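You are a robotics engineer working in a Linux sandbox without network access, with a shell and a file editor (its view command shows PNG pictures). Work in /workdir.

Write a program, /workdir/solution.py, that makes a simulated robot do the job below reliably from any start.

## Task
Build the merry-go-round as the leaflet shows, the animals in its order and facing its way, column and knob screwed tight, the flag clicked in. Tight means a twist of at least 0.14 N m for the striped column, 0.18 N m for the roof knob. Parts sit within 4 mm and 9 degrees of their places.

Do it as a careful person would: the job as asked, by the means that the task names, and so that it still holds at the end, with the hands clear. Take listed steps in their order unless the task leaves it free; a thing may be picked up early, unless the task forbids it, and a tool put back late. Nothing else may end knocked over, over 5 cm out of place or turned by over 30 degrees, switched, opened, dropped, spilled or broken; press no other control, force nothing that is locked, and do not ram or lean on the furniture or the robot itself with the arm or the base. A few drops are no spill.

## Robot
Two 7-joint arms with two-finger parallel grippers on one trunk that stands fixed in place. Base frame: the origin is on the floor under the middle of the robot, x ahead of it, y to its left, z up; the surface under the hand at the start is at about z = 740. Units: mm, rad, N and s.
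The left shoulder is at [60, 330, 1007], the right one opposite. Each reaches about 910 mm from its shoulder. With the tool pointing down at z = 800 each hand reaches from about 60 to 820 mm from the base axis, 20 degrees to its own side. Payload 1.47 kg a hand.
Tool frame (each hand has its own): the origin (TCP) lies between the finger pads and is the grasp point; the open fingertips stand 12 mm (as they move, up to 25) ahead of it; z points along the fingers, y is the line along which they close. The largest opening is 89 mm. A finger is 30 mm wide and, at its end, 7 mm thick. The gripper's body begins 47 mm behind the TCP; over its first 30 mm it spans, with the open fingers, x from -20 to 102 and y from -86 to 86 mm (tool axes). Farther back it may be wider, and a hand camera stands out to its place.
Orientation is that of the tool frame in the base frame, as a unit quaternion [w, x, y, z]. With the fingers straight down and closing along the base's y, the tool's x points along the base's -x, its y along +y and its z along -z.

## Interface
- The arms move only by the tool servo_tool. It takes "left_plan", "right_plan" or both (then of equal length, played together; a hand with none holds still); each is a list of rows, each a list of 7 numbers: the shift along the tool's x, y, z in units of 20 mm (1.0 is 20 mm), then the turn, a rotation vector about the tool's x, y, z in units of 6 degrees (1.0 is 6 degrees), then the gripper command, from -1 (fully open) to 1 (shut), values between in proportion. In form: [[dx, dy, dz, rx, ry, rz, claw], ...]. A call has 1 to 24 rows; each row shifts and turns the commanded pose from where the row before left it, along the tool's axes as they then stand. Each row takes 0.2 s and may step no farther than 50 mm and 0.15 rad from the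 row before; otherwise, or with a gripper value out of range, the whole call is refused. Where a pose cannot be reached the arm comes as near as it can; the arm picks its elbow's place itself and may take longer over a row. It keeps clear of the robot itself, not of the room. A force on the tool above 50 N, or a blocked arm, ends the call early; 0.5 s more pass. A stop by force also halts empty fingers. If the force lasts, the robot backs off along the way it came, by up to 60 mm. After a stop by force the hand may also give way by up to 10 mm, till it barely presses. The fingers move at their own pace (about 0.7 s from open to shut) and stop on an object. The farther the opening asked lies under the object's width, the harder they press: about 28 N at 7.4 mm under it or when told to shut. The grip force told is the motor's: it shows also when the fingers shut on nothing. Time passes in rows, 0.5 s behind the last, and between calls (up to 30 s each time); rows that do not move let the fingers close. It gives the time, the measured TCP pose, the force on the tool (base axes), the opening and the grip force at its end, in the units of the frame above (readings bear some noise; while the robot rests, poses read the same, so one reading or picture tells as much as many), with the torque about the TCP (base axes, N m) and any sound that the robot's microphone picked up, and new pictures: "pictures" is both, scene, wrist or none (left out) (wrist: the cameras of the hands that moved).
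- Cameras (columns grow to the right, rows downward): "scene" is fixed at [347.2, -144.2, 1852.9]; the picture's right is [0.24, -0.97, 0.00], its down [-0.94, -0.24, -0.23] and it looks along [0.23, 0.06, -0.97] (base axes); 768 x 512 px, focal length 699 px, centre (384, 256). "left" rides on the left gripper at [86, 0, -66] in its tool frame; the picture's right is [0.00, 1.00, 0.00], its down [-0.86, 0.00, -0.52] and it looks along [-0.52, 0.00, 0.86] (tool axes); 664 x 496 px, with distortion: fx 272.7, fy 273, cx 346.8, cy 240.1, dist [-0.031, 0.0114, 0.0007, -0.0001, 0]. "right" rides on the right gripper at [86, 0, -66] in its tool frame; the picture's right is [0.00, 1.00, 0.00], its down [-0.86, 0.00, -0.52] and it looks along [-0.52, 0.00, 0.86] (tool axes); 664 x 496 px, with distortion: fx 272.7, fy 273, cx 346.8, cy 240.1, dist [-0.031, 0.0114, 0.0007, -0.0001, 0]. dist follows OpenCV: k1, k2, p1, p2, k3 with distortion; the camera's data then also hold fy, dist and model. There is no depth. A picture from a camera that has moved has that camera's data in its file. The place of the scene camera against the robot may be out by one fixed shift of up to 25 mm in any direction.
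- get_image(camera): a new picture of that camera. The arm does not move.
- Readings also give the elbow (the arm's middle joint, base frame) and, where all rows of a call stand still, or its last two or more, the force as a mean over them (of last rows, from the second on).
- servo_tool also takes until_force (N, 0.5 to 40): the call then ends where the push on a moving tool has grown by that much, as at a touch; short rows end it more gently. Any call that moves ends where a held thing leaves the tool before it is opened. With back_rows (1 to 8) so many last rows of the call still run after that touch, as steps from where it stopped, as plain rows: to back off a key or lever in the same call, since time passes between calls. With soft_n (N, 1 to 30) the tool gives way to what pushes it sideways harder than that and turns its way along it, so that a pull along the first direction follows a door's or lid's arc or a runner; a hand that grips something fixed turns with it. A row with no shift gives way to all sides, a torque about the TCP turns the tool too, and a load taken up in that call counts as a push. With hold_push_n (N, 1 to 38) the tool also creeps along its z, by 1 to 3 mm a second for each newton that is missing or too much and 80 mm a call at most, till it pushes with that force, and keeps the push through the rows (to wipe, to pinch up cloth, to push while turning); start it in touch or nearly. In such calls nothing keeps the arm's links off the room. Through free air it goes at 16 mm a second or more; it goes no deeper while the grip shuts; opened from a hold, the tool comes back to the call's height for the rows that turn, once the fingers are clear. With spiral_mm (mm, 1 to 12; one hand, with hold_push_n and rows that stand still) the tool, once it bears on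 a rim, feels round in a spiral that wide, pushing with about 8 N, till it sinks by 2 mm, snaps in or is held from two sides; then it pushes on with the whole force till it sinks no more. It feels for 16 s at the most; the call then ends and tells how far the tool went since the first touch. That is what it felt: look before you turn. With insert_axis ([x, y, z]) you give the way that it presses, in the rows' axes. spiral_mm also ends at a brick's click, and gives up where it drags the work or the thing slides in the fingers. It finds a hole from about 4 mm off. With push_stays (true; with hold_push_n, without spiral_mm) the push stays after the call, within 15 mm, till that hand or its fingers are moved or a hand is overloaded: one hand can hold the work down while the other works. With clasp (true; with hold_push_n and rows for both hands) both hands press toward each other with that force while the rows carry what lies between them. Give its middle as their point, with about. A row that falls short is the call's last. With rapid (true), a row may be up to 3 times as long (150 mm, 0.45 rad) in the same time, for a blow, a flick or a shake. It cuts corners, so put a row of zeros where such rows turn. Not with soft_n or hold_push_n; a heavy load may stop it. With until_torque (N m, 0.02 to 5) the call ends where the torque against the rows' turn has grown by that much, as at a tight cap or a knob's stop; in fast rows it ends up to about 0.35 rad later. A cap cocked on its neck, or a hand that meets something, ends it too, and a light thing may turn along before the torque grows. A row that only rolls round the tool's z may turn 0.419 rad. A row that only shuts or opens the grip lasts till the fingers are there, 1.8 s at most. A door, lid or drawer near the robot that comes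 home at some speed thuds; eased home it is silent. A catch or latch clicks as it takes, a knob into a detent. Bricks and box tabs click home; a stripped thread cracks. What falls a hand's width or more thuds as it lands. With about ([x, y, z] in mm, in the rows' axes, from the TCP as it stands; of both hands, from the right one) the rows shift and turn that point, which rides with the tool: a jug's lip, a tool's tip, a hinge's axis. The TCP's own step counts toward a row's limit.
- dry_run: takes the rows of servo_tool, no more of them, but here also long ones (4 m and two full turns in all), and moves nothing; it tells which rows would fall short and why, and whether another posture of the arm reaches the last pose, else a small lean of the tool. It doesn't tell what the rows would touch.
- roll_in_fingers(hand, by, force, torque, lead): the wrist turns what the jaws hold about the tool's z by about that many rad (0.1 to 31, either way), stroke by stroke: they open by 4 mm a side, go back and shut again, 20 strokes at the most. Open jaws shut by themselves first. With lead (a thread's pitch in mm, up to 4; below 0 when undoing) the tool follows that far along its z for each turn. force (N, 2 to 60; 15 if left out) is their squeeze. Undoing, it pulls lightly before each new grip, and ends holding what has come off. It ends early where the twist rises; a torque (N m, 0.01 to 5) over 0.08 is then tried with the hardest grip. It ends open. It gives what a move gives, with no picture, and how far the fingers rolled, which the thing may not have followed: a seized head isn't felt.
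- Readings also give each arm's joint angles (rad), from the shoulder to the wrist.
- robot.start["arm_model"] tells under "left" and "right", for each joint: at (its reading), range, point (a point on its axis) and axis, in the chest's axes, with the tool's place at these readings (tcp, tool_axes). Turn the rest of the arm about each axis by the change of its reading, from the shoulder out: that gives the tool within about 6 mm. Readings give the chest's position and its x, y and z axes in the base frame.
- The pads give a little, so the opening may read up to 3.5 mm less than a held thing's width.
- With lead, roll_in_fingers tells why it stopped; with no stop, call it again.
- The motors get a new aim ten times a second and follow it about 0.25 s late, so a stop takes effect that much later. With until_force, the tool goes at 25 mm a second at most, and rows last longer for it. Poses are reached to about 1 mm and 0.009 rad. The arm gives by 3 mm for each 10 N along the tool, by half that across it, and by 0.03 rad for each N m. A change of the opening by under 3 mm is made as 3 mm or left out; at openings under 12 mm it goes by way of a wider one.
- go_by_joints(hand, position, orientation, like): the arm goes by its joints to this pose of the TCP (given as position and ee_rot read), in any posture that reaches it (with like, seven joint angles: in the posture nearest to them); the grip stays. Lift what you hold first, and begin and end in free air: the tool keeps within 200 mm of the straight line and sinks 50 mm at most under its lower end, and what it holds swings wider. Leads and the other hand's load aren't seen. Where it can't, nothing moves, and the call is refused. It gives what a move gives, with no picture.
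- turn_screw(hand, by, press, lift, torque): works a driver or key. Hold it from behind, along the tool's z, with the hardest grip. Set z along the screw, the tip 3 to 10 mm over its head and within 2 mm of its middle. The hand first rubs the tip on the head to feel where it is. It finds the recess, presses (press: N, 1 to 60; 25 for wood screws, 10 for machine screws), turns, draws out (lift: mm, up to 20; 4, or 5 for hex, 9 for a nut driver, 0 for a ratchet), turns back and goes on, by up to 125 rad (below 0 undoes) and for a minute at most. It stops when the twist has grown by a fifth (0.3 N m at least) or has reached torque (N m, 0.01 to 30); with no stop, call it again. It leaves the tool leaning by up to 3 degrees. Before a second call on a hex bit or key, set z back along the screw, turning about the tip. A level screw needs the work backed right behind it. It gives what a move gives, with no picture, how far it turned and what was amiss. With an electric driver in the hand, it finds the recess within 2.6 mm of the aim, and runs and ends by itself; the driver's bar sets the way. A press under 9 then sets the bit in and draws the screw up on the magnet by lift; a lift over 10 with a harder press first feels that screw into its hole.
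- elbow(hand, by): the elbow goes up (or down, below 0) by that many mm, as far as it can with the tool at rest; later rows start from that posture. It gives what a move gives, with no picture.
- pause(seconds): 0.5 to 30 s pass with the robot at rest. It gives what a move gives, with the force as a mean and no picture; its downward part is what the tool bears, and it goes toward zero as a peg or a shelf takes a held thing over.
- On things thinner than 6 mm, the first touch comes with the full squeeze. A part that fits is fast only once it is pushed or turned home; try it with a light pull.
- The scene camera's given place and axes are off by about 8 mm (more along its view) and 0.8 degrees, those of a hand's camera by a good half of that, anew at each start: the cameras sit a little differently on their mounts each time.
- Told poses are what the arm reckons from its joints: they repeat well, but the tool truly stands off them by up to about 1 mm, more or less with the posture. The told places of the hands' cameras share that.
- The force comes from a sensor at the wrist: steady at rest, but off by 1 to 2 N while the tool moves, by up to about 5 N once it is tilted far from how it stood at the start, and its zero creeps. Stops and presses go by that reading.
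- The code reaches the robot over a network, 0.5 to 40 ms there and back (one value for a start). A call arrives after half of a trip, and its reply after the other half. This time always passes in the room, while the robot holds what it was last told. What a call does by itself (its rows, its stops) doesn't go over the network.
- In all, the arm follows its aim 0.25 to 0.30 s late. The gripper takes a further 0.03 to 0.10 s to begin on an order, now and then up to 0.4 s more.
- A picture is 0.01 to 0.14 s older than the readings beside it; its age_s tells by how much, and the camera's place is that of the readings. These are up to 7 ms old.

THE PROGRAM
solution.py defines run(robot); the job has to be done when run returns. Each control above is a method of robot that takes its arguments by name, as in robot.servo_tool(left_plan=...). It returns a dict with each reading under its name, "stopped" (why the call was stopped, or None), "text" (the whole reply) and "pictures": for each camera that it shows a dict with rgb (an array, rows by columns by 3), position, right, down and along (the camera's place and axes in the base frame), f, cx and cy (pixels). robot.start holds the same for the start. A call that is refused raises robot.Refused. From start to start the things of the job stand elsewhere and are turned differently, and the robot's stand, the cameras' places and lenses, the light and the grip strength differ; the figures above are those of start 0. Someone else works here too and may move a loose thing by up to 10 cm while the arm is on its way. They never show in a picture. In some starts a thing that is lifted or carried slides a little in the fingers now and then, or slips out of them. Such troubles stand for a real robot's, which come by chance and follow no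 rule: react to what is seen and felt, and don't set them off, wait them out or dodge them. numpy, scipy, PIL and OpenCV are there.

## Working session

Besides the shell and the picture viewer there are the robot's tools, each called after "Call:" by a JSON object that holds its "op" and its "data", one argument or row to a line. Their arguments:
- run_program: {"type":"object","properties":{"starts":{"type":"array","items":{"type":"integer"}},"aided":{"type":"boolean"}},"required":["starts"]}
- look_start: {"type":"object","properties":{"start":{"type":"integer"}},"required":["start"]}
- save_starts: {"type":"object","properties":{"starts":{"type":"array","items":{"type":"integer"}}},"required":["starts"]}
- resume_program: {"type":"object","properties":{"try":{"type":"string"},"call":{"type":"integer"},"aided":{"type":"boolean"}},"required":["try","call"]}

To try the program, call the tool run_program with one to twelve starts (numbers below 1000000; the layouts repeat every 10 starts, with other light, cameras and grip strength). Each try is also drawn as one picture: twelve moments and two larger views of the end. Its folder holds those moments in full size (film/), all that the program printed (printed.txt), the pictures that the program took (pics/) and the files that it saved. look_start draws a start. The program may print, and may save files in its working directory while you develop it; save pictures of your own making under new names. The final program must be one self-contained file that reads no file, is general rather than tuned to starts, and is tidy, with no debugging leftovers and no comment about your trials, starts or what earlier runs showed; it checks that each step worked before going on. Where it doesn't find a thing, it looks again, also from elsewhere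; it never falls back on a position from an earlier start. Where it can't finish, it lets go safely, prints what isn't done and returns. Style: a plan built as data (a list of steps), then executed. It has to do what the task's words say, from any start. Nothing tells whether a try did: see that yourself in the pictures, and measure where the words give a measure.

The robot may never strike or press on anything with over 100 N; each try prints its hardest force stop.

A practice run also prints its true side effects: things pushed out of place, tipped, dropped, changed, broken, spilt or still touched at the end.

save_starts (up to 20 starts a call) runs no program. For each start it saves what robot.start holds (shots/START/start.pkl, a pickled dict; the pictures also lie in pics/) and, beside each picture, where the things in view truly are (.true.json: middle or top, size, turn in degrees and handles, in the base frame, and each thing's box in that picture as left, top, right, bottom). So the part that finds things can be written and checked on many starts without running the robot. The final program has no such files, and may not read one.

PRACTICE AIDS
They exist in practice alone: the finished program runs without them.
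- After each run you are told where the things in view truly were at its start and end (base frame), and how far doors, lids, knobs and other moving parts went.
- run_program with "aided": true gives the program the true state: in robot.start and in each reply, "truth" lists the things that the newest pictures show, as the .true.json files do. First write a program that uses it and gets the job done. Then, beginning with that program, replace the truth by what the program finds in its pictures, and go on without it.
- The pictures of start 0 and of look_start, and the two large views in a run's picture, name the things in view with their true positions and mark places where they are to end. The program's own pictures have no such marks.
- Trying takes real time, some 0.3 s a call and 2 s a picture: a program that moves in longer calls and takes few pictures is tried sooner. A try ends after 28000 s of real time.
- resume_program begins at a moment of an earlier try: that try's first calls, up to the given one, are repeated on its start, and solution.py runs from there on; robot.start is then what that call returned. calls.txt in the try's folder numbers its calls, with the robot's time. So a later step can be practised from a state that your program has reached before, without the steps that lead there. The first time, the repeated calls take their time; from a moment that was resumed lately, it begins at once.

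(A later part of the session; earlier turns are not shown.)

Call:
{"op": "run_program", "data": {
  "starts": [60,61,62,63,64,65,66,67,68,69],
  "aided": true
}}

```text
start 60: the program ran to its end; ended at 730 s after 373 calls; force stops 0; side effects: none; picture: runs/036_start60/film.png
truly, at the start (base frame, mm): merry-go-round base middle [553.0, -40.0, 783.0], turned -96.0 degrees; bearing ring middle [435.0, -475.0, 744.0], turned 82.0 degrees; round platform middle [399.0, 210.0, 756.0], turned -96.0 degrees; square pole middle [723.0, 213.0, 805.0], turned -89.0 degrees; wooden pony middle [611.0, 254.0, 773.0], turned -140.0 degrees; square pole middle [723.0, 158.0, 805.0], turned -89.0 degrees; wooden elephant middle [816.0, 430.0, 770.0], turned -61.0 degrees; square pole middle [724.0, 103.0, 805.0], turned -89.0 degrees; wooden rabbit middle [767.0, 279.0, 774.0], turned 164.0 degrees; square pole middle [724.0, 48.0, 805.0], turned -89.0 degrees; wooden lion middle [438.0, 352.0, 768.0], turned -11.0 degrees; striped roof middle [441.0, -286.0, 763.0], turned 85.0 degrees; crown ring middle [627.0, -467.0, 744.0], turned 79.0 degrees; striped column middle [681.0, -269.0, 756.0], turned 53.0 degrees; roof knob middle [753.0, -132.0, 753.0], turned -80.0 degrees; peg flag middle [625.0, 110.0, 745.0], turned -18.0 degrees
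truly, at the end (base frame, mm): merry-go-round base middle [553.0, -40.0, 783.0], turned -95.0 degrees; round platform middle [553.0, -40.0, 796.0], turned -109.0 degrees; square pole middle [681.0, 57.0, 748.0], turned 174.0 degrees; wooden pony middle [611.0, 254.0, 773.0], turned -140.0 degrees; square pole middle [574.0, 23.0, 840.0], turned -109.0 degrees; wooden elephant middle [816.0, 430.0, 770.0], turned -61.0 degrees; square pole middle [532.0, -103.0, 840.0], turned 71.0 degrees; wooden rabbit middle [767.0, 279.0, 774.0], turned 164.0 degrees; square pole middle [491.0, -18.0, 840.0], turned 71.0 degrees; wooden lion middle [438.0, 352.0, 768.0], turned -11.0 degrees; striped roof middle [441.0, -286.0, 763.0], turned 85.0 degrees; crown ring middle [627.0, -467.0, 744.0], turned 79.0 degrees; striped column middle [553.0, -40.0, 891.0], turned -159.0 degrees; roof knob middle [753.0, -132.0, 753.0], turned -80.0 degrees; peg flag middle [625.0, 110.0, 745.0], turned -18.0 degrees
pole: the pole slipped out of the fingers
pole: the left hand was stopped on its way
pole: the left hand was stopped on its way
pole: the left hand was stopped on its way
pole: the left hand was stopped on its way
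pole: the left hand was stopped on its way
not done: pole, pony, elephant, rabbit, lion, roof, crown ring, knob, flag

start 61: the program ran to its end; ended at 371 s after 201 calls; force stops 0; side effects: none; picture: runs/036_start61/film.png
truly, at the start (base frame, mm): merry-go-round base middle [612.0, -51.0, 783.0], turned -90.0 degrees; bearing ring middle [731.0, -269.0, 744.0], turned -15.0 degrees; round platform middle [522.0, 197.0, 756.0], turned -34.0 degrees; square pole middle [762.0, 308.0, 805.0], turned -92.0 degrees; wooden pony middle [584.0, 383.0, 773.0], turned -177.0 degrees; square pole middle [760.0, 253.0, 805.0], turned -92.0 degrees; wooden elephant middle [461.0, 434.0, 770.0], turned -97.0 degrees; square pole middle [758.0, 198.0, 805.0], turned -92.0 degrees; wooden rabbit middle [689.0, 448.0, 774.0], turned 65.0 degrees; square pole middle [756.0, 143.0, 805.0], turned -92.0 degrees; wooden lion middle [471.0, 517.0, 768.0], turned 12.0 degrees; striped roof middle [575.0, -270.0, 763.0], turned -90.0 degrees; crown ring middle [493.0, -465.0, 744.0], turned -113.0 degrees; striped column middle [829.0, -334.0, 756.0], turned -112.0 degrees; roof knob middle [345.0, -158.0, 753.0], turned -177.0 degrees; peg flag middle [446.0, -97.0, 745.0], turned -78.0 degrees
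truly, at the end (base frame, mm): merry-go-round base middle [612.0, -51.0, 783.0], turned -90.0 degrees; round platform middle [612.0, -51.0, 796.0], turned -60.0 degrees; square pole middle [762.0, 308.0, 805.0], turned -92.0 degrees; wooden pony middle [584.0, 383.0, 773.0], turned -177.0 degrees; square pole middle [760.0, 253.0, 805.0], turned -92.0 degrees; wooden elephant middle [461.0, 434.0, 770.0], turned -97.0 degrees; square pole middle [758.0, 198.0, 805.0], turned -92.0 degrees; wooden rabbit middle [689.0, 448.0, 774.0], turned 65.0 degrees; square pole middle [756.0, 143.0, 805.0], turned -92.0 degrees; wooden lion middle [471.0, 517.0, 768.0], turned 12.0 degrees; striped roof middle [574.0, -270.0, 763.0], turned -90.0 degrees; crown ring middle [493.0, -465.0, 744.0], turned -113.0 degrees; striped column middle [833.0, -257.0, 756.0], turned -147.0 degrees; roof knob middle [345.0, -158.0, 753.0], turned -177.0 degrees; peg flag middle [446.0, -97.0, 745.0], turned -78.0 degrees
column: the column slipped out of the fingers
column: the column cannot be picked up
column: the column cannot be picked up
column: the column cannot be picked up
column: the column cannot be picked up
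not done: column, pole, pole, pole, pole, pony, elephant, rabbit, lion, roof, crown ring, knob, flag

start 62: the program ran to its end; ended at 1623 s after 778 calls; force stops 0; side effects: none; picture: runs/036_start62/film.png
truly, at the start (base frame, mm): merry-go-round base middle [590.0, -30.0, 783.0], turned -90.0 degrees; bearing ring middle [397.0, -479.0, 744.0], turned -77.0 degrees; round platform middle [441.0, 199.0, 756.0], turned 76.0 degrees; square pole middle [737.0, 344.0, 805.0], turned -86.0 degrees; wooden pony middle [339.0, 419.0, 773.0], turned 170.0 degrees; square pole middle [741.0, 290.0, 805.0], turned -86.0 degrees; wooden elephant middle [455.0, 372.0, 770.0], turned -151.0 degrees; square pole middle [745.0, 235.0, 805.0], turned -86.0 degrees; wooden rabbit middle [624.0, 416.0, 774.0], turned -179.0 degrees; square pole middle [748.0, 180.0, 805.0], turned -86.0 degrees; wooden lion middle [642.0, 118.0, 768.0], turned -161.0 degrees; striped roof middle [455.0, -274.0, 763.0], turned -113.0 degrees; crown ring middle [496.0, -504.0, 744.0], turned -100.0 degrees; striped column middle [720.0, -510.0, 756.0], turned 16.0 degrees; roof knob middle [758.0, -280.0, 753.0], turned 30.0 degrees; peg flag middle [610.0, -253.0, 745.0], turned -82.0 degrees
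truly, at the end (base frame, mm): merry-go-round base middle [590.0, -29.0, 783.0], turned -101.0 degrees; round platform middle [590.0, -29.0, 796.0], turned 32.0 degrees; square pole middle [646.0, 6.0, 840.0], turned -58.0 degrees; wooden pony middle [625.0, -85.0, 842.0], turned 32.0 degrees; square pole middle [534.0, -64.0, 840.0], turned 32.0 degrees; wooden elephant middle [644.0, 10.0, 839.0], turned 121.0 degrees; square pole middle [555.0, 27.0, 840.0], turned -148.0 degrees; wooden rabbit middle [556.0, 27.0, 843.0], turned -148.0 degrees; square pole middle [625.0, -85.0, 840.0], turned 32.0 degrees; wooden lion middle [535.0, -65.0, 837.0], turned -56.0 degrees; striped roof middle [590.0, -30.0, 928.0], turned -93.0 degrees; crown ring middle [591.0, -29.0, 955.0], turned -42.0 degrees; striped column middle [590.0, -29.0, 891.0], turned 128.0 degrees; roof knob middle [590.0, -29.0, 971.0], turned 81.0 degrees; peg flag middle [592.0, -16.0, 1004.0], turned 81.0 degrees
pony: the pony slipped out of the fingers
lion: the lion slipped out of the fingers
the merry-go-round is built

start 63: the program ran to its end; ended at 1458 s after 818 calls; force stops 0; side effects: none; picture: runs/036_start63/film.png
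truly, at the start (base frame, mm): merry-go-round base middle [588.0, -67.0, 783.0], turned -87.0 degrees; bearing ring middle [631.0, -487.0, 744.0], turned 123.0 degrees; round platform middle [558.0, 169.0, 756.0], turned 88.0 degrees; square pole middle [735.0, 260.0, 805.0], turned -90.0 degrees; wooden pony middle [368.0, 246.0, 773.0], turned -116.0 degrees; square pole middle [735.0, 205.0, 805.0], turned -90.0 degrees; wooden elephant middle [333.0, 335.0, 770.0], turned -3.0 degrees; square pole middle [735.0, 150.0, 805.0], turned -90.0 degrees; wooden rabbit middle [797.0, 339.0, 774.0], turned -94.0 degrees; square pole middle [735.0, 95.0, 805.0], turned -90.0 degrees; wooden lion middle [603.0, 361.0, 768.0], turned -39.0 degrees; striped roof middle [596.0, -323.0, 763.0], turned -87.0 degrees; crown ring middle [589.0, -580.0, 744.0], turned 97.0 degrees; striped column middle [442.0, -221.0, 756.0], turned -83.0 degrees; roof knob middle [759.0, -222.0, 753.0], turned 41.0 degrees; peg flag middle [433.0, -76.0, 745.0], turned -55.0 degrees
truly, at the end (base frame, mm): merry-go-round base middle [588.0, -66.0, 783.0], turned -87.0 degrees; round platform middle [588.0, -67.0, 796.0], turned 160.0 degrees; square pole middle [611.0, -5.0, 840.0], turned 159.0 degrees; wooden pony middle [565.0, -128.0, 842.0], turned -20.0 degrees; square pole middle [526.0, -44.0, 840.0], turned -20.0 degrees; wooden elephant middle [651.0, -86.0, 839.0], turned 71.0 degrees; square pole middle [564.0, -128.0, 840.0], turned 160.0 degrees; wooden rabbit middle [611.0, -5.0, 843.0], turned 157.0 degrees; square pole middle [649.0, -90.0, 840.0], turned -20.0 degrees; wooden lion middle [525.0, -45.0, 837.0], turned -110.0 degrees; striped roof middle [588.0, -67.0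, 928.0], turned -66.0 degrees; crown ring middle [587.0, -66.0, 955.0], turned 143.0 degrees; striped column middle [588.0, -66.0, 891.0], turned -55.0 degrees; roof knob middle [714.0, -144.0, 753.0], turned 108.0 degrees; peg flag middle [433.0, -76.0, 745.0], turned -55.0 degrees
bearing ring: the bearing ring slipped out of the fingers
column: the column slipped out of the fingers
pole: the pole slipped out of the fingers
pole: the pole slipped out of the fingers
elephant: the right hand has no free way
elephant: the right hand has no free way
knob: the knob slipped out of the fingers
knob: the knob cannot be picked up
knob: the knob cannot be picked up
knob: the knob cannot be picked up
knob: the knob cannot be picked up
not done: knob, flag

start 64: the program ran to its end; ended at 1789 s after 980 calls; force stops 0; side effects: none; picture: runs/036_start64/film.png
truly, at the start (base frame, mm): merry-go-round base middle [554.0, -33.0, 783.0], turned -85.0 degrees; bearing ring middle [523.0, -451.0, 744.0], turned 54.0 degrees; round platform middle [579.0, 196.0, 756.0], turned 2.0 degrees; square pole middle [741.0, 353.0, 805.0], turned -95.0 degrees; wooden pony middle [474.0, 394.0, 773.0], turned -57.0 degrees; square pole middle [736.0, 299.0, 805.0], turned -95.0 degrees; wooden elephant middle [403.0, 268.0, 770.0], turned 116.0 degrees; square pole middle [732.0, 244.0, 805.0], turned -95.0 degrees; wooden rabbit middle [380.0, 416.0, 774.0], turned -67.0 degrees; square pole middle [727.0, 189.0, 805.0], turned -95.0 degrees; wooden lion middle [623.0, 472.0, 768.0], turned -136.0 degrees; striped roof middle [516.0, -269.0, 763.0], turned -85.0 degrees; crown ring middle [644.0, -510.0, 744.0], turned -20.0 degrees; striped column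 middle [695.0, -129.0, 756.0], turned -89.0 degrees; roof knob middle [712.0, -341.0, 753.0], turned -92.0 degrees; peg flag middle [742.0, -212.0, 745.0], turned 108.0 degrees
truly, at the end (base frame, mm): merry-go-round base middle [554.0, -32.0, 783.0], turned -87.0 degrees; round platform middle [554.0, -32.0, 796.0], turned -40.0 degrees; square pole middle [597.0, 18.0, 840.0], turned 50.0 degrees; wooden pony middle [511.0, -83.0, 842.0], turned -40.0 degrees; square pole middle [504.0, 10.0, 840.0], turned -130.0 degrees; wooden elephant middle [607.0, -72.0, 839.0], turned 51.0 degrees; square pole middle [604.0, -75.0, 840.0], turned -130.0 degrees; wooden rabbit middle [597.0, 18.0, 843.0], turned 140.0 degrees; square pole middle [511.0, -83.0, 840.0], turned 50.0 degrees; wooden lion middle [503.0, 9.0, 837.0], turned -130.0 degrees; striped roof middle [554.0, -32.0, 928.0], turned -66.0 degrees; crown ring middle [554.0, -33.0, 955.0], turned 58.0 degrees; striped column middle [554.0, -32.0, 891.0], turned -159.0 degrees; roof knob middle [554.0, -32.0, 972.0], turned -52.0 degrees; peg flag middle [548.0, -21.0, 1004.0], turned 118.0 degrees
platform: the platform slipped out of the fingers
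rabbit: the rabbit slipped out of the fingers
flag: the flag slipped out of the fingers
the merry-go-round is built

start 65: the program ran to its end; ended at 693 s after 331 calls; force stops 0; side effects: none; picture: runs/036_start65/film.png
truly, at the start (base frame, mm): merry-go-round base middle [590.0, -30.0, 783.0], turned -90.0 degrees; bearing ring middle [354.0, -335.0, 744.0], turned -97.0 degrees; round platform middle [570.0, 187.0, 756.0], turned -3.0 degrees; square pole middle [752.0, 299.0, 805.0], turned -92.0 degrees; wooden pony middle [378.0, 306.0, 773.0], turned -96.0 degrees; square pole middle [750.0, 244.0, 805.0], turned -92.0 degrees; wooden elephant middle [572.0, 476.0, 770.0], turned 58.0 degrees; square pole middle [749.0, 189.0, 805.0], turned -92.0 degrees; wooden rabbit middle [580.0, 374.0, 774.0], turned 179.0 degrees; square pole middle [747.0, 134.0, 805.0], turned -92.0 degrees; wooden lion middle [717.0, 412.0, 768.0], turned 101.0 degrees; striped roof middle [599.0, -286.0, 763.0], turned -100.0 degrees; crown ring middle [429.0, -85.0, 744.0], turned 70.0 degrees; striped column middle [411.0, -396.0, 756.0], turned 120.0 degrees; roof knob middle [728.0, -430.0, 753.0], turned 78.0 degrees; peg flag middle [771.0, -238.0, 745.0], turned 157.0 degrees
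truly, at the end (base frame, mm): merry-go-round base middle [590.0, -30.0, 783.0], turned -92.0 degrees; round platform middle [590.0, -30.0, 796.0], turned -22.0 degrees; square pole middle [529.0, -6.0, 840.0], turned -112.0 degrees; wooden pony middle [378.0, 306.0, 773.0], turned -96.0 degrees; square pole middle [545.0, 71.0, 748.0], turned 108.0 degrees; wooden elephant middle [572.0, 476.0, 770.0], turned 58.0 degrees; square pole middle [566.0, -92.0, 840.0], turned 68.0 degrees; wooden rabbit middle [580.0, 374.0, 774.0], turned 179.0 degrees; square pole middle [614.0, 31.0, 840.0], turned -112.0 degrees; wooden lion middle [717.0, 412.0, 768.0], turned 101.0 degrees; striped roof middle [599.0, -286.0, 763.0], turned -100.0 degrees; crown ring middle [429.0, -85.0, 744.0], turned 70.0 degrees; striped column middle [590.0, -30.0, 891.0], turned 179.0 degrees; roof knob middle [728.0, -430.0, 753.0], turned 78.0 degrees; peg flag middle [771.0, -238.0, 745.0], turned 157.0 degrees
pole: the pole slipped out of the fingers
pole: the pole cannot be picked up
pole: the pole cannot be picked up
pole: the pole cannot be picked up
pole: the pole cannot be picked up
pole: the pole cannot be picked up
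not done: pole, pony, elephant, rabbit, lion, roof, crown ring, knob, flag

start 66: the program ran to its end; ended at 1993 s after 973 calls; force stops 0; side effects: none; picture: runs/036_start66/film.png
truly, at the start (base frame, mm): merry-go-round base middle [517.0, -13.0, 783.0], turned 0.0 degrees; bearing ring middle [800.0, -312.0, 744.0], turned -166.0 degrees; round platform middle [419.0, 234.0, 756.0], turned 68.0 degrees; square pole middle [736.0, 231.0, 805.0], turned -87.0 degrees; wooden pony middle [480.0, 455.0, 773.0], turned 100.0 degrees; square pole middle [740.0, 176.0, 805.0], turned -87.0 degrees; wooden elephant middle [560.0, 418.0, 770.0], turned -122.0 degrees; square pole middle [743.0, 121.0, 805.0], turned -87.0 degrees; wooden rabbit middle [665.0, 144.0, 774.0], turned 108.0 degrees; square pole middle [746.0, 66.0, 805.0], turned -87.0 degrees; wooden lion middle [716.0, 326.0, 768.0], turned -29.0 degrees; striped roof middle [550.0, -263.0, 763.0], turned -110.0 degrees; crown ring middle [380.0, -336.0, 744.0], turned 64.0 degrees; striped column middle [827.0, -462.0, 756.0], turned 10.0 degrees; roof knob middle [713.0, -238.0, 753.0], turned 169.0 degrees; peg flag middle [744.0, -133.0, 745.0], turned -40.0 degrees
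truly, at the end (base frame, mm): merry-go-round base middle [519.0, -12.0, 783.0], turned -19.0 degrees; round platform middle [519.0, -12.0, 796.0], turned 31.0 degrees; square pole middle [576.0, 23.0, 840.0], turned -149.0 degrees; wooden pony middle [554.0, -68.0, 842.0], turned 31.0 degrees; square pole middle [463.0, -46.0, 840.0], turned 31.0 degrees; wooden elephant middle [574.0, 26.0, 839.0], turned 121.0 degrees; square pole middle [485.0, 45.0, 840.0], turned -150.0 degrees; wooden rabbit middle [485.0, 45.0, 843.0], turned -149.0 degrees; square pole middle [554.0, -68.0, 840.0], turned 31.0 degrees; wooden lion middle [463.0, -47.0, 837.0], turned -59.0 degrees; striped roof middle [520.0, -12.0, 928.0], turned -94.0 degrees; crown ring middle [518.0, -11.0, 955.0], turned 51.0 degrees; striped column middle [519.0, -12.0, 891.0], turned 92.0 degrees; roof knob middle [519.0, -12.0, 971.0], turned -165.0 degrees; peg flag middle [517.0, 1.0, 1004.0], turned 101.0 degrees
column: the column slipped out of the fingers
column: the column slipped out of the fingers
elephant: the elephant slipped out of the fingers
lion: the lion slipped out of the fingers
lion: the right hand has no free way
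lion: the fingers did not get hold of the lion
lion: the fingers did not get hold of the lion
crown ring: the crown ring slipped out of the fingers
the merry-go-round is built

start 67: the program ran to its end; ended at 1952 s after 1098 calls; force stops 0; side effects: none; picture: runs/036_start67/film.png
truly, at the start (base frame, mm): merry-go-round base middle [623.0, -166.0, 783.0], turned -98.0 degrees; bearing ring middle [714.0, -581.0, 744.0], turned 17.0 degrees; round platform middle [482.0, 76.0, 756.0], turned 171.0 degrees; square pole middle [746.0, 219.0, 805.0], turned -98.0 degrees; wooden pony middle [824.0, 214.0, 773.0], turned 69.0 degrees; square pole middle [738.0, 164.0, 805.0], turned -98.0 degrees; wooden elephant middle [637.0, 323.0, 770.0], turned -20.0 degrees; square pole middle [731.0, 110.0, 805.0], turned -98.0 degrees; wooden rabbit middle [486.0, 386.0, 774.0], turned -135.0 degrees; square pole middle [723.0, 55.0, 805.0], turned -98.0 degrees; wooden lion middle [405.0, 242.0, 768.0], turned -119.0 degrees; striped roof middle [424.0, -479.0, 763.0], turned 169.0 degrees; crown ring middle [830.0, -412.0, 744.0], turned -84.0 degrees; striped column middle [638.0, -449.0, 756.0], turned -94.0 degrees; roof knob middle [401.0, -231.0, 753.0], turned 14.0 degrees; peg flag middle [673.0, 160.0, 745.0], turned 123.0 degrees
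truly, at the end (base frame, mm): merry-go-round base middle [624.0, -163.0, 783.0], turned -100.0 degrees; round platform middle [623.0, -163.0, 796.0], turned -45.0 degrees; wooden pony middle [579.0, -116.0, 830.0], turned -130.0 degrees; square pole middle [577.0, -209.0, 840.0], turned 45.0 degrees; wooden elephant middle [580.0, -212.0, 839.0], turned -45.0 degrees; square pole middle [662.0, -192.0, 805.0], turned 136.0 degrees; wooden rabbit middle [670.0, -210.0, 843.0], turned 44.0 degrees; wooden lion middle [670.0, -115.0, 837.0], turned 135.0 degrees; striped roof middle [624.0, -163.0, 928.0], turned 171.0 degrees; crown ring middle [624.0, -163.0, 955.0], turned -52.0 degrees; striped column middle [624.0, -163.0, 891.0], turned -140.0 degrees; roof knob middle [624.0, -163.0, 971.0], turned -3.0 degrees; peg flag middle [617.0, -174.0, 1004.0], turned -121.0 degrees
pony: the pony slipped out of the fingers
flag: the flag slipped out of the fingers
the merry-go-round is built

start 68: the program ran to its end; ended at 1696 s after 858 calls; force stops 0; side effects: none; picture: runs/036_start68/film.png
truly, at the start (base frame, mm): merry-go-round base middle [580.0, -52.0, 783.0], turned 93.0 degrees; bearing ring middle [755.0, -482.0, 744.0], turned 51.0 degrees; round platform middle [599.0, 216.0, 756.0], turned -83.0 degrees; square pole middle [753.0, 359.0, 805.0], turned -92.0 degrees; wooden pony middle [517.0, 407.0, 773.0], turned 148.0 degrees; square pole middle [751.0, 304.0, 805.0], turned -92.0 degrees; wooden elephant middle [359.0, 178.0, 770.0], turned 129.0 degrees; square pole middle [749.0, 249.0, 805.0], turned -92.0 degrees; wooden rabbit middle [604.0, 418.0, 774.0], turned -123.0 degrees; square pole middle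 [747.0, 194.0, 805.0], turned -92.0 degrees; wooden lion middle [774.0, 472.0, 768.0], turned 111.0 degrees; striped roof middle [555.0, -290.0, 763.0], turned -91.0 degrees; crown ring middle [573.0, -452.0, 744.0], turned 40.0 degrees; striped column middle [394.0, -428.0, 756.0], turned 4.0 degrees; roof knob middle [747.0, -206.0, 753.0], turned -67.0 degrees; peg flag middle [728.0, -66.0, 745.0], turned 162.0 degrees
truly, at the end (base frame, mm): merry-go-round base middle [580.0, -52.0, 783.0], turned 92.0 degrees; round platform middle [580.0, -52.0, 796.0], turned -113.0 degrees; square pole middle [554.0, -113.0, 840.0], turned -113.0 degrees; wooden pony middle [606.0, 8.0, 842.0], turned 158.0 degrees; square pole middle [519.0, -26.0, 840.0], turned -113.0 degrees; wooden elephant middle [518.0, -30.0, 839.0], turned -113.0 degrees; square pole middle [605.0, 9.0, 840.0], turned -113.0 degrees; wooden rabbit middle [554.0, -112.0, 843.0], turned -23.0 degrees; square pole middle [641.0, -78.0, 840.0], turned -113.0 degrees; wooden lion middle [818.0, 351.0, 763.0], turned 138.0 degrees; striped roof middle [555.0, -290.0, 763.0], turned -91.0 degrees; crown ring middle [573.0, -452.0, 744.0], turned 40.0 degrees; striped column middle [580.0, -52.0, 891.0], turned -138.0 degrees; roof knob middle [747.0, -206.0, 753.0], turned -67.0 degrees; peg flag middle [728.0, -66.0, 745.0], turned 162.0 degrees
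rabbit: the rabbit slipped out of the fingers
lion: the lion slipped out of the fingers
lion: the left hand was stopped on its way
time cap

start 69: the program ran to its end; ended at 1772 s after 1093 calls; force stops 0; side effects: merry knob on the floor; picture: runs/036_start69/film.png
truly, at the start (base frame, mm): merry-go-round base middle [530.0, 76.0, 783.0], turned -71.0 degrees; bearing ring middle [748.0, -104.0, 744.0], turned 43.0 degrees; round platform middle [448.0, 370.0, 756.0], turned -98.0 degrees; square pole middle [765.0, 415.0, 805.0], turned -91.0 degrees; wooden pony middle [816.0, 547.0, 773.0], turned -159.0 degrees; square pole middle [764.0, 360.0, 805.0], turned -91.0 degrees; wooden elephant middle [667.0, 456.0, 770.0], turned 7.0 degrees; square pole middle [763.0, 305.0, 805.0], turned -91.0 degrees; wooden rabbit middle [514.0, 581.0, 774.0], turned 19.0 degrees; square pole middle [762.0, 250.0, 805.0], turned -91.0 degrees; wooden lion middle [398.0, 548.0, 768.0], turned 61.0 degrees; striped roof middle [539.0, -305.0, 763.0], turned -78.0 degrees; crown ring middle [742.0, -423.0, 744.0], turned -91.0 degrees; striped column middle [730.0, 70.0, 756.0], turned -110.0 degrees; roof knob middle [531.0, -114.0, 753.0], turned -163.0 degrees; peg flag middle [650.0, 321.0, 745.0], turned 158.0 degrees
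truly, at the end (base frame, mm): merry-go-round base middle [530.0, 76.0, 783.0], turned -73.0 degrees; round platform middle [530.0, 77.0, 796.0], turned -26.0 degrees; square pole middle [470.0, 105.0, 840.0], turned -26.0 degrees; wooden pony middle [559.0, 136.0, 842.0], turned 154.0 degrees; square pole middle [590.0, 48.0, 840.0], turned 65.0 degrees; wooden elephant middle [469.0, 101.0, 839.0], turned -114.0 degrees; square pole middle [559.0, 136.0, 840.0], turned -26.0 degrees; wooden rabbit middle [501.0, 17.0, 843.0], turned -26.0 degrees; square pole middle [502.0, 17.0, 840.0], turned -26.0 degrees; wooden lion middle [590.0, 49.0, 837.0], turned 65.0 degrees; striped roof middle [530.0, 76.0, 928.0], turned -58.0 degrees; crown ring middle [529.0, 76.0, 955.0], turned -49.0 degrees; striped column middle [530.0, 76.0, 891.0], turned -121.0 degrees; peg flag middle [650.0, 321.0, 745.0], turned 158.0 degrees
pole: the pole slipped out of the fingers
elephant: the elephant slipped out of the fingers
knob: the knob slipped out of the fingers
knob: the knob is nowhere to be seen
knob: the knob is nowhere to be seen
knob: the knob is nowhere to be seen
knob: the knob is nowhere to be seen
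not done: knob, flag
```

```bash
cd /workdir; for s in 60 61 62 63 64 65 66 67 68 69; do echo "--- $s"; grep -E '!!|Error|practice|left the tool' runs/036_start$s/log.txt | grep -v 'Dropped' | cut -c1-150 | awk '{k=$0; sub(/^ *[0-9]+ +/,"",k); if(k!=p) print; p=k}' | head -12; done
```

```text
--- 60
 221  ?? practice drop pole [685.5 147.4 893.6]
 336   !! Trouble the left hand was stopped on its way
 370 !! step failed
--- 61
 168  ?? practice drop column [ 832.3 -182.5 1028.6]
 196 !! step failed
--- 62
 337  ?? practice drop pony [373.3 317.9 867.1]
 546  ?? practice drop lion [ 605.4   28.7 1038. ]
--- 63
  93  !! Moved the bearing ring has been moved
 105  ?? practice drop bearing ring [ 667.4 -430.   839.6]
 213  servo r [ 441.  -208.7  836.4] F [-0.1 -0.9 -0.1] gap 0.0 stopped in row 3 (right hand): the held thing left the tool
 307  ?? practice drop pole [686.7 191.5 891.9]
 443  servo l [679.1 305.9 865.5] F [ 0.6 -0.2 -0.7] gap 0.0 heard: thud | stopped in row 6 (left hand): the held thing left the tool
 600  !! Trouble the right hand has no free way
 784  ?? practice drop knob [ 667.6 -122.9  958.8]
 812 !! step failed
--- 64
 136  ?? practice drop platform [570.5 119.3 852.6]
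 443  ?? practice drop rabbit [506.4 201.6 883.3]
 642  !! Moved the knob has been moved
 715  ?? practice drop flag [ 613.7 -137.9  945.5]
 908  !! Trouble the flag does not go in
--- 65
 218  ?? practice drop pole [610.6 119.9 918.4]
 327 !! step failed
--- 66
 105   servo r [522.1  -9.9 834. ] F [-0.6  0.  -0.3] gap 23.1 stopped in row 6 (right hand): the held thing left the tool
 162     ?? practice drop column [ 594.4 -474.6  857.2]
 199  servo r [ 621.  -486.9  799. ] F [ 0.6 -0.1  0.6] gap 0.0 stopped in row 6 (right hand): the held thing left the tool
 441  ?? practice drop elephant [563.2 308.  865.3]
 577  servo l [705.1 330.5 870.7] F [-0.7  0.5  0.8] gap 0.0 stopped in row 4 (left hand): the held thing left the tool
 641  !! Trouble the right hand has no free way
 647  !! Moved the lion has been moved
 689    !! Trouble the fingers did not get hold of the lion
 712    !! Moved the lion has been moved
 836  ?? practice drop crown ring [ 399.3 -284.5  866.2]
--- 67
 600  ?? practice drop pony [705.5  53.4 914. ]
1014  ?? practice drop flag [648.3  24.1 894.8]
--- 68
 403  ?? practice drop rabbit [573.6 276.7 896.4]
 532  ?? practice drop lion [737.2 302.4 865.4]
 713   !! Trouble the left hand was stopped on its way
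 858  !! time cap
--- 69
 212  ?? practice drop pole [623.4 256.8 894.1]
 471  ?? practice drop elephant [611.8 376.  863.2]
 704  ?? practice drop knob [522.2 -39.2 945.1]
1089 !! step failed
```

```bash
cd /workdir && grep -E '== ' runs/036_start67/log.txt | cut -c1-60 | tr '\n' ';'; echo; grep -nE 'tilt (8|9)[0-9]/0' runs/036_start67/log.txt | head -5 | cut -c1-170
```

```text
  84 == step 0 bearing ring t=131.5 cpu=25 pics=20; 112 == step 1 platform t=191.9 cpu=31 pics=26; 141 == step 2 column t=231.5 cpu=34 pics=33; 189 == step 3 pole t=410.8 cpu=37 pics=42; 220 == step 4 pole t=454.7 cpu=40 pics=48; 252 == step 5 pole t=506.6 cpu=43 pics=54; 279 == step 6 pole t=544.8 cpu=45 pics=60; 586 == step 7 pony t=901.1 cpu=53 pics=69; 718 == step 8 elephant t=1157.1 cpu=114 pics=93; 796 == step 9 rabbit t=1283.3 cpu=123 pics=105; 847 == step 10 lion t=1373.4 cpu=130 pics=114; 901 == step 11 roof t=1469.2 cpu=138 pics=123; 935 == step 12 crown ring t=1524.1 cpu=141 pics=130; 962 == step 13 knob t=1560.0 cpu=143 pics=136; 996 == step 14 flag t=1757.5 cpu=146 pics=142;1098 == end t=1951.7 cpu=175 pics=160;
```

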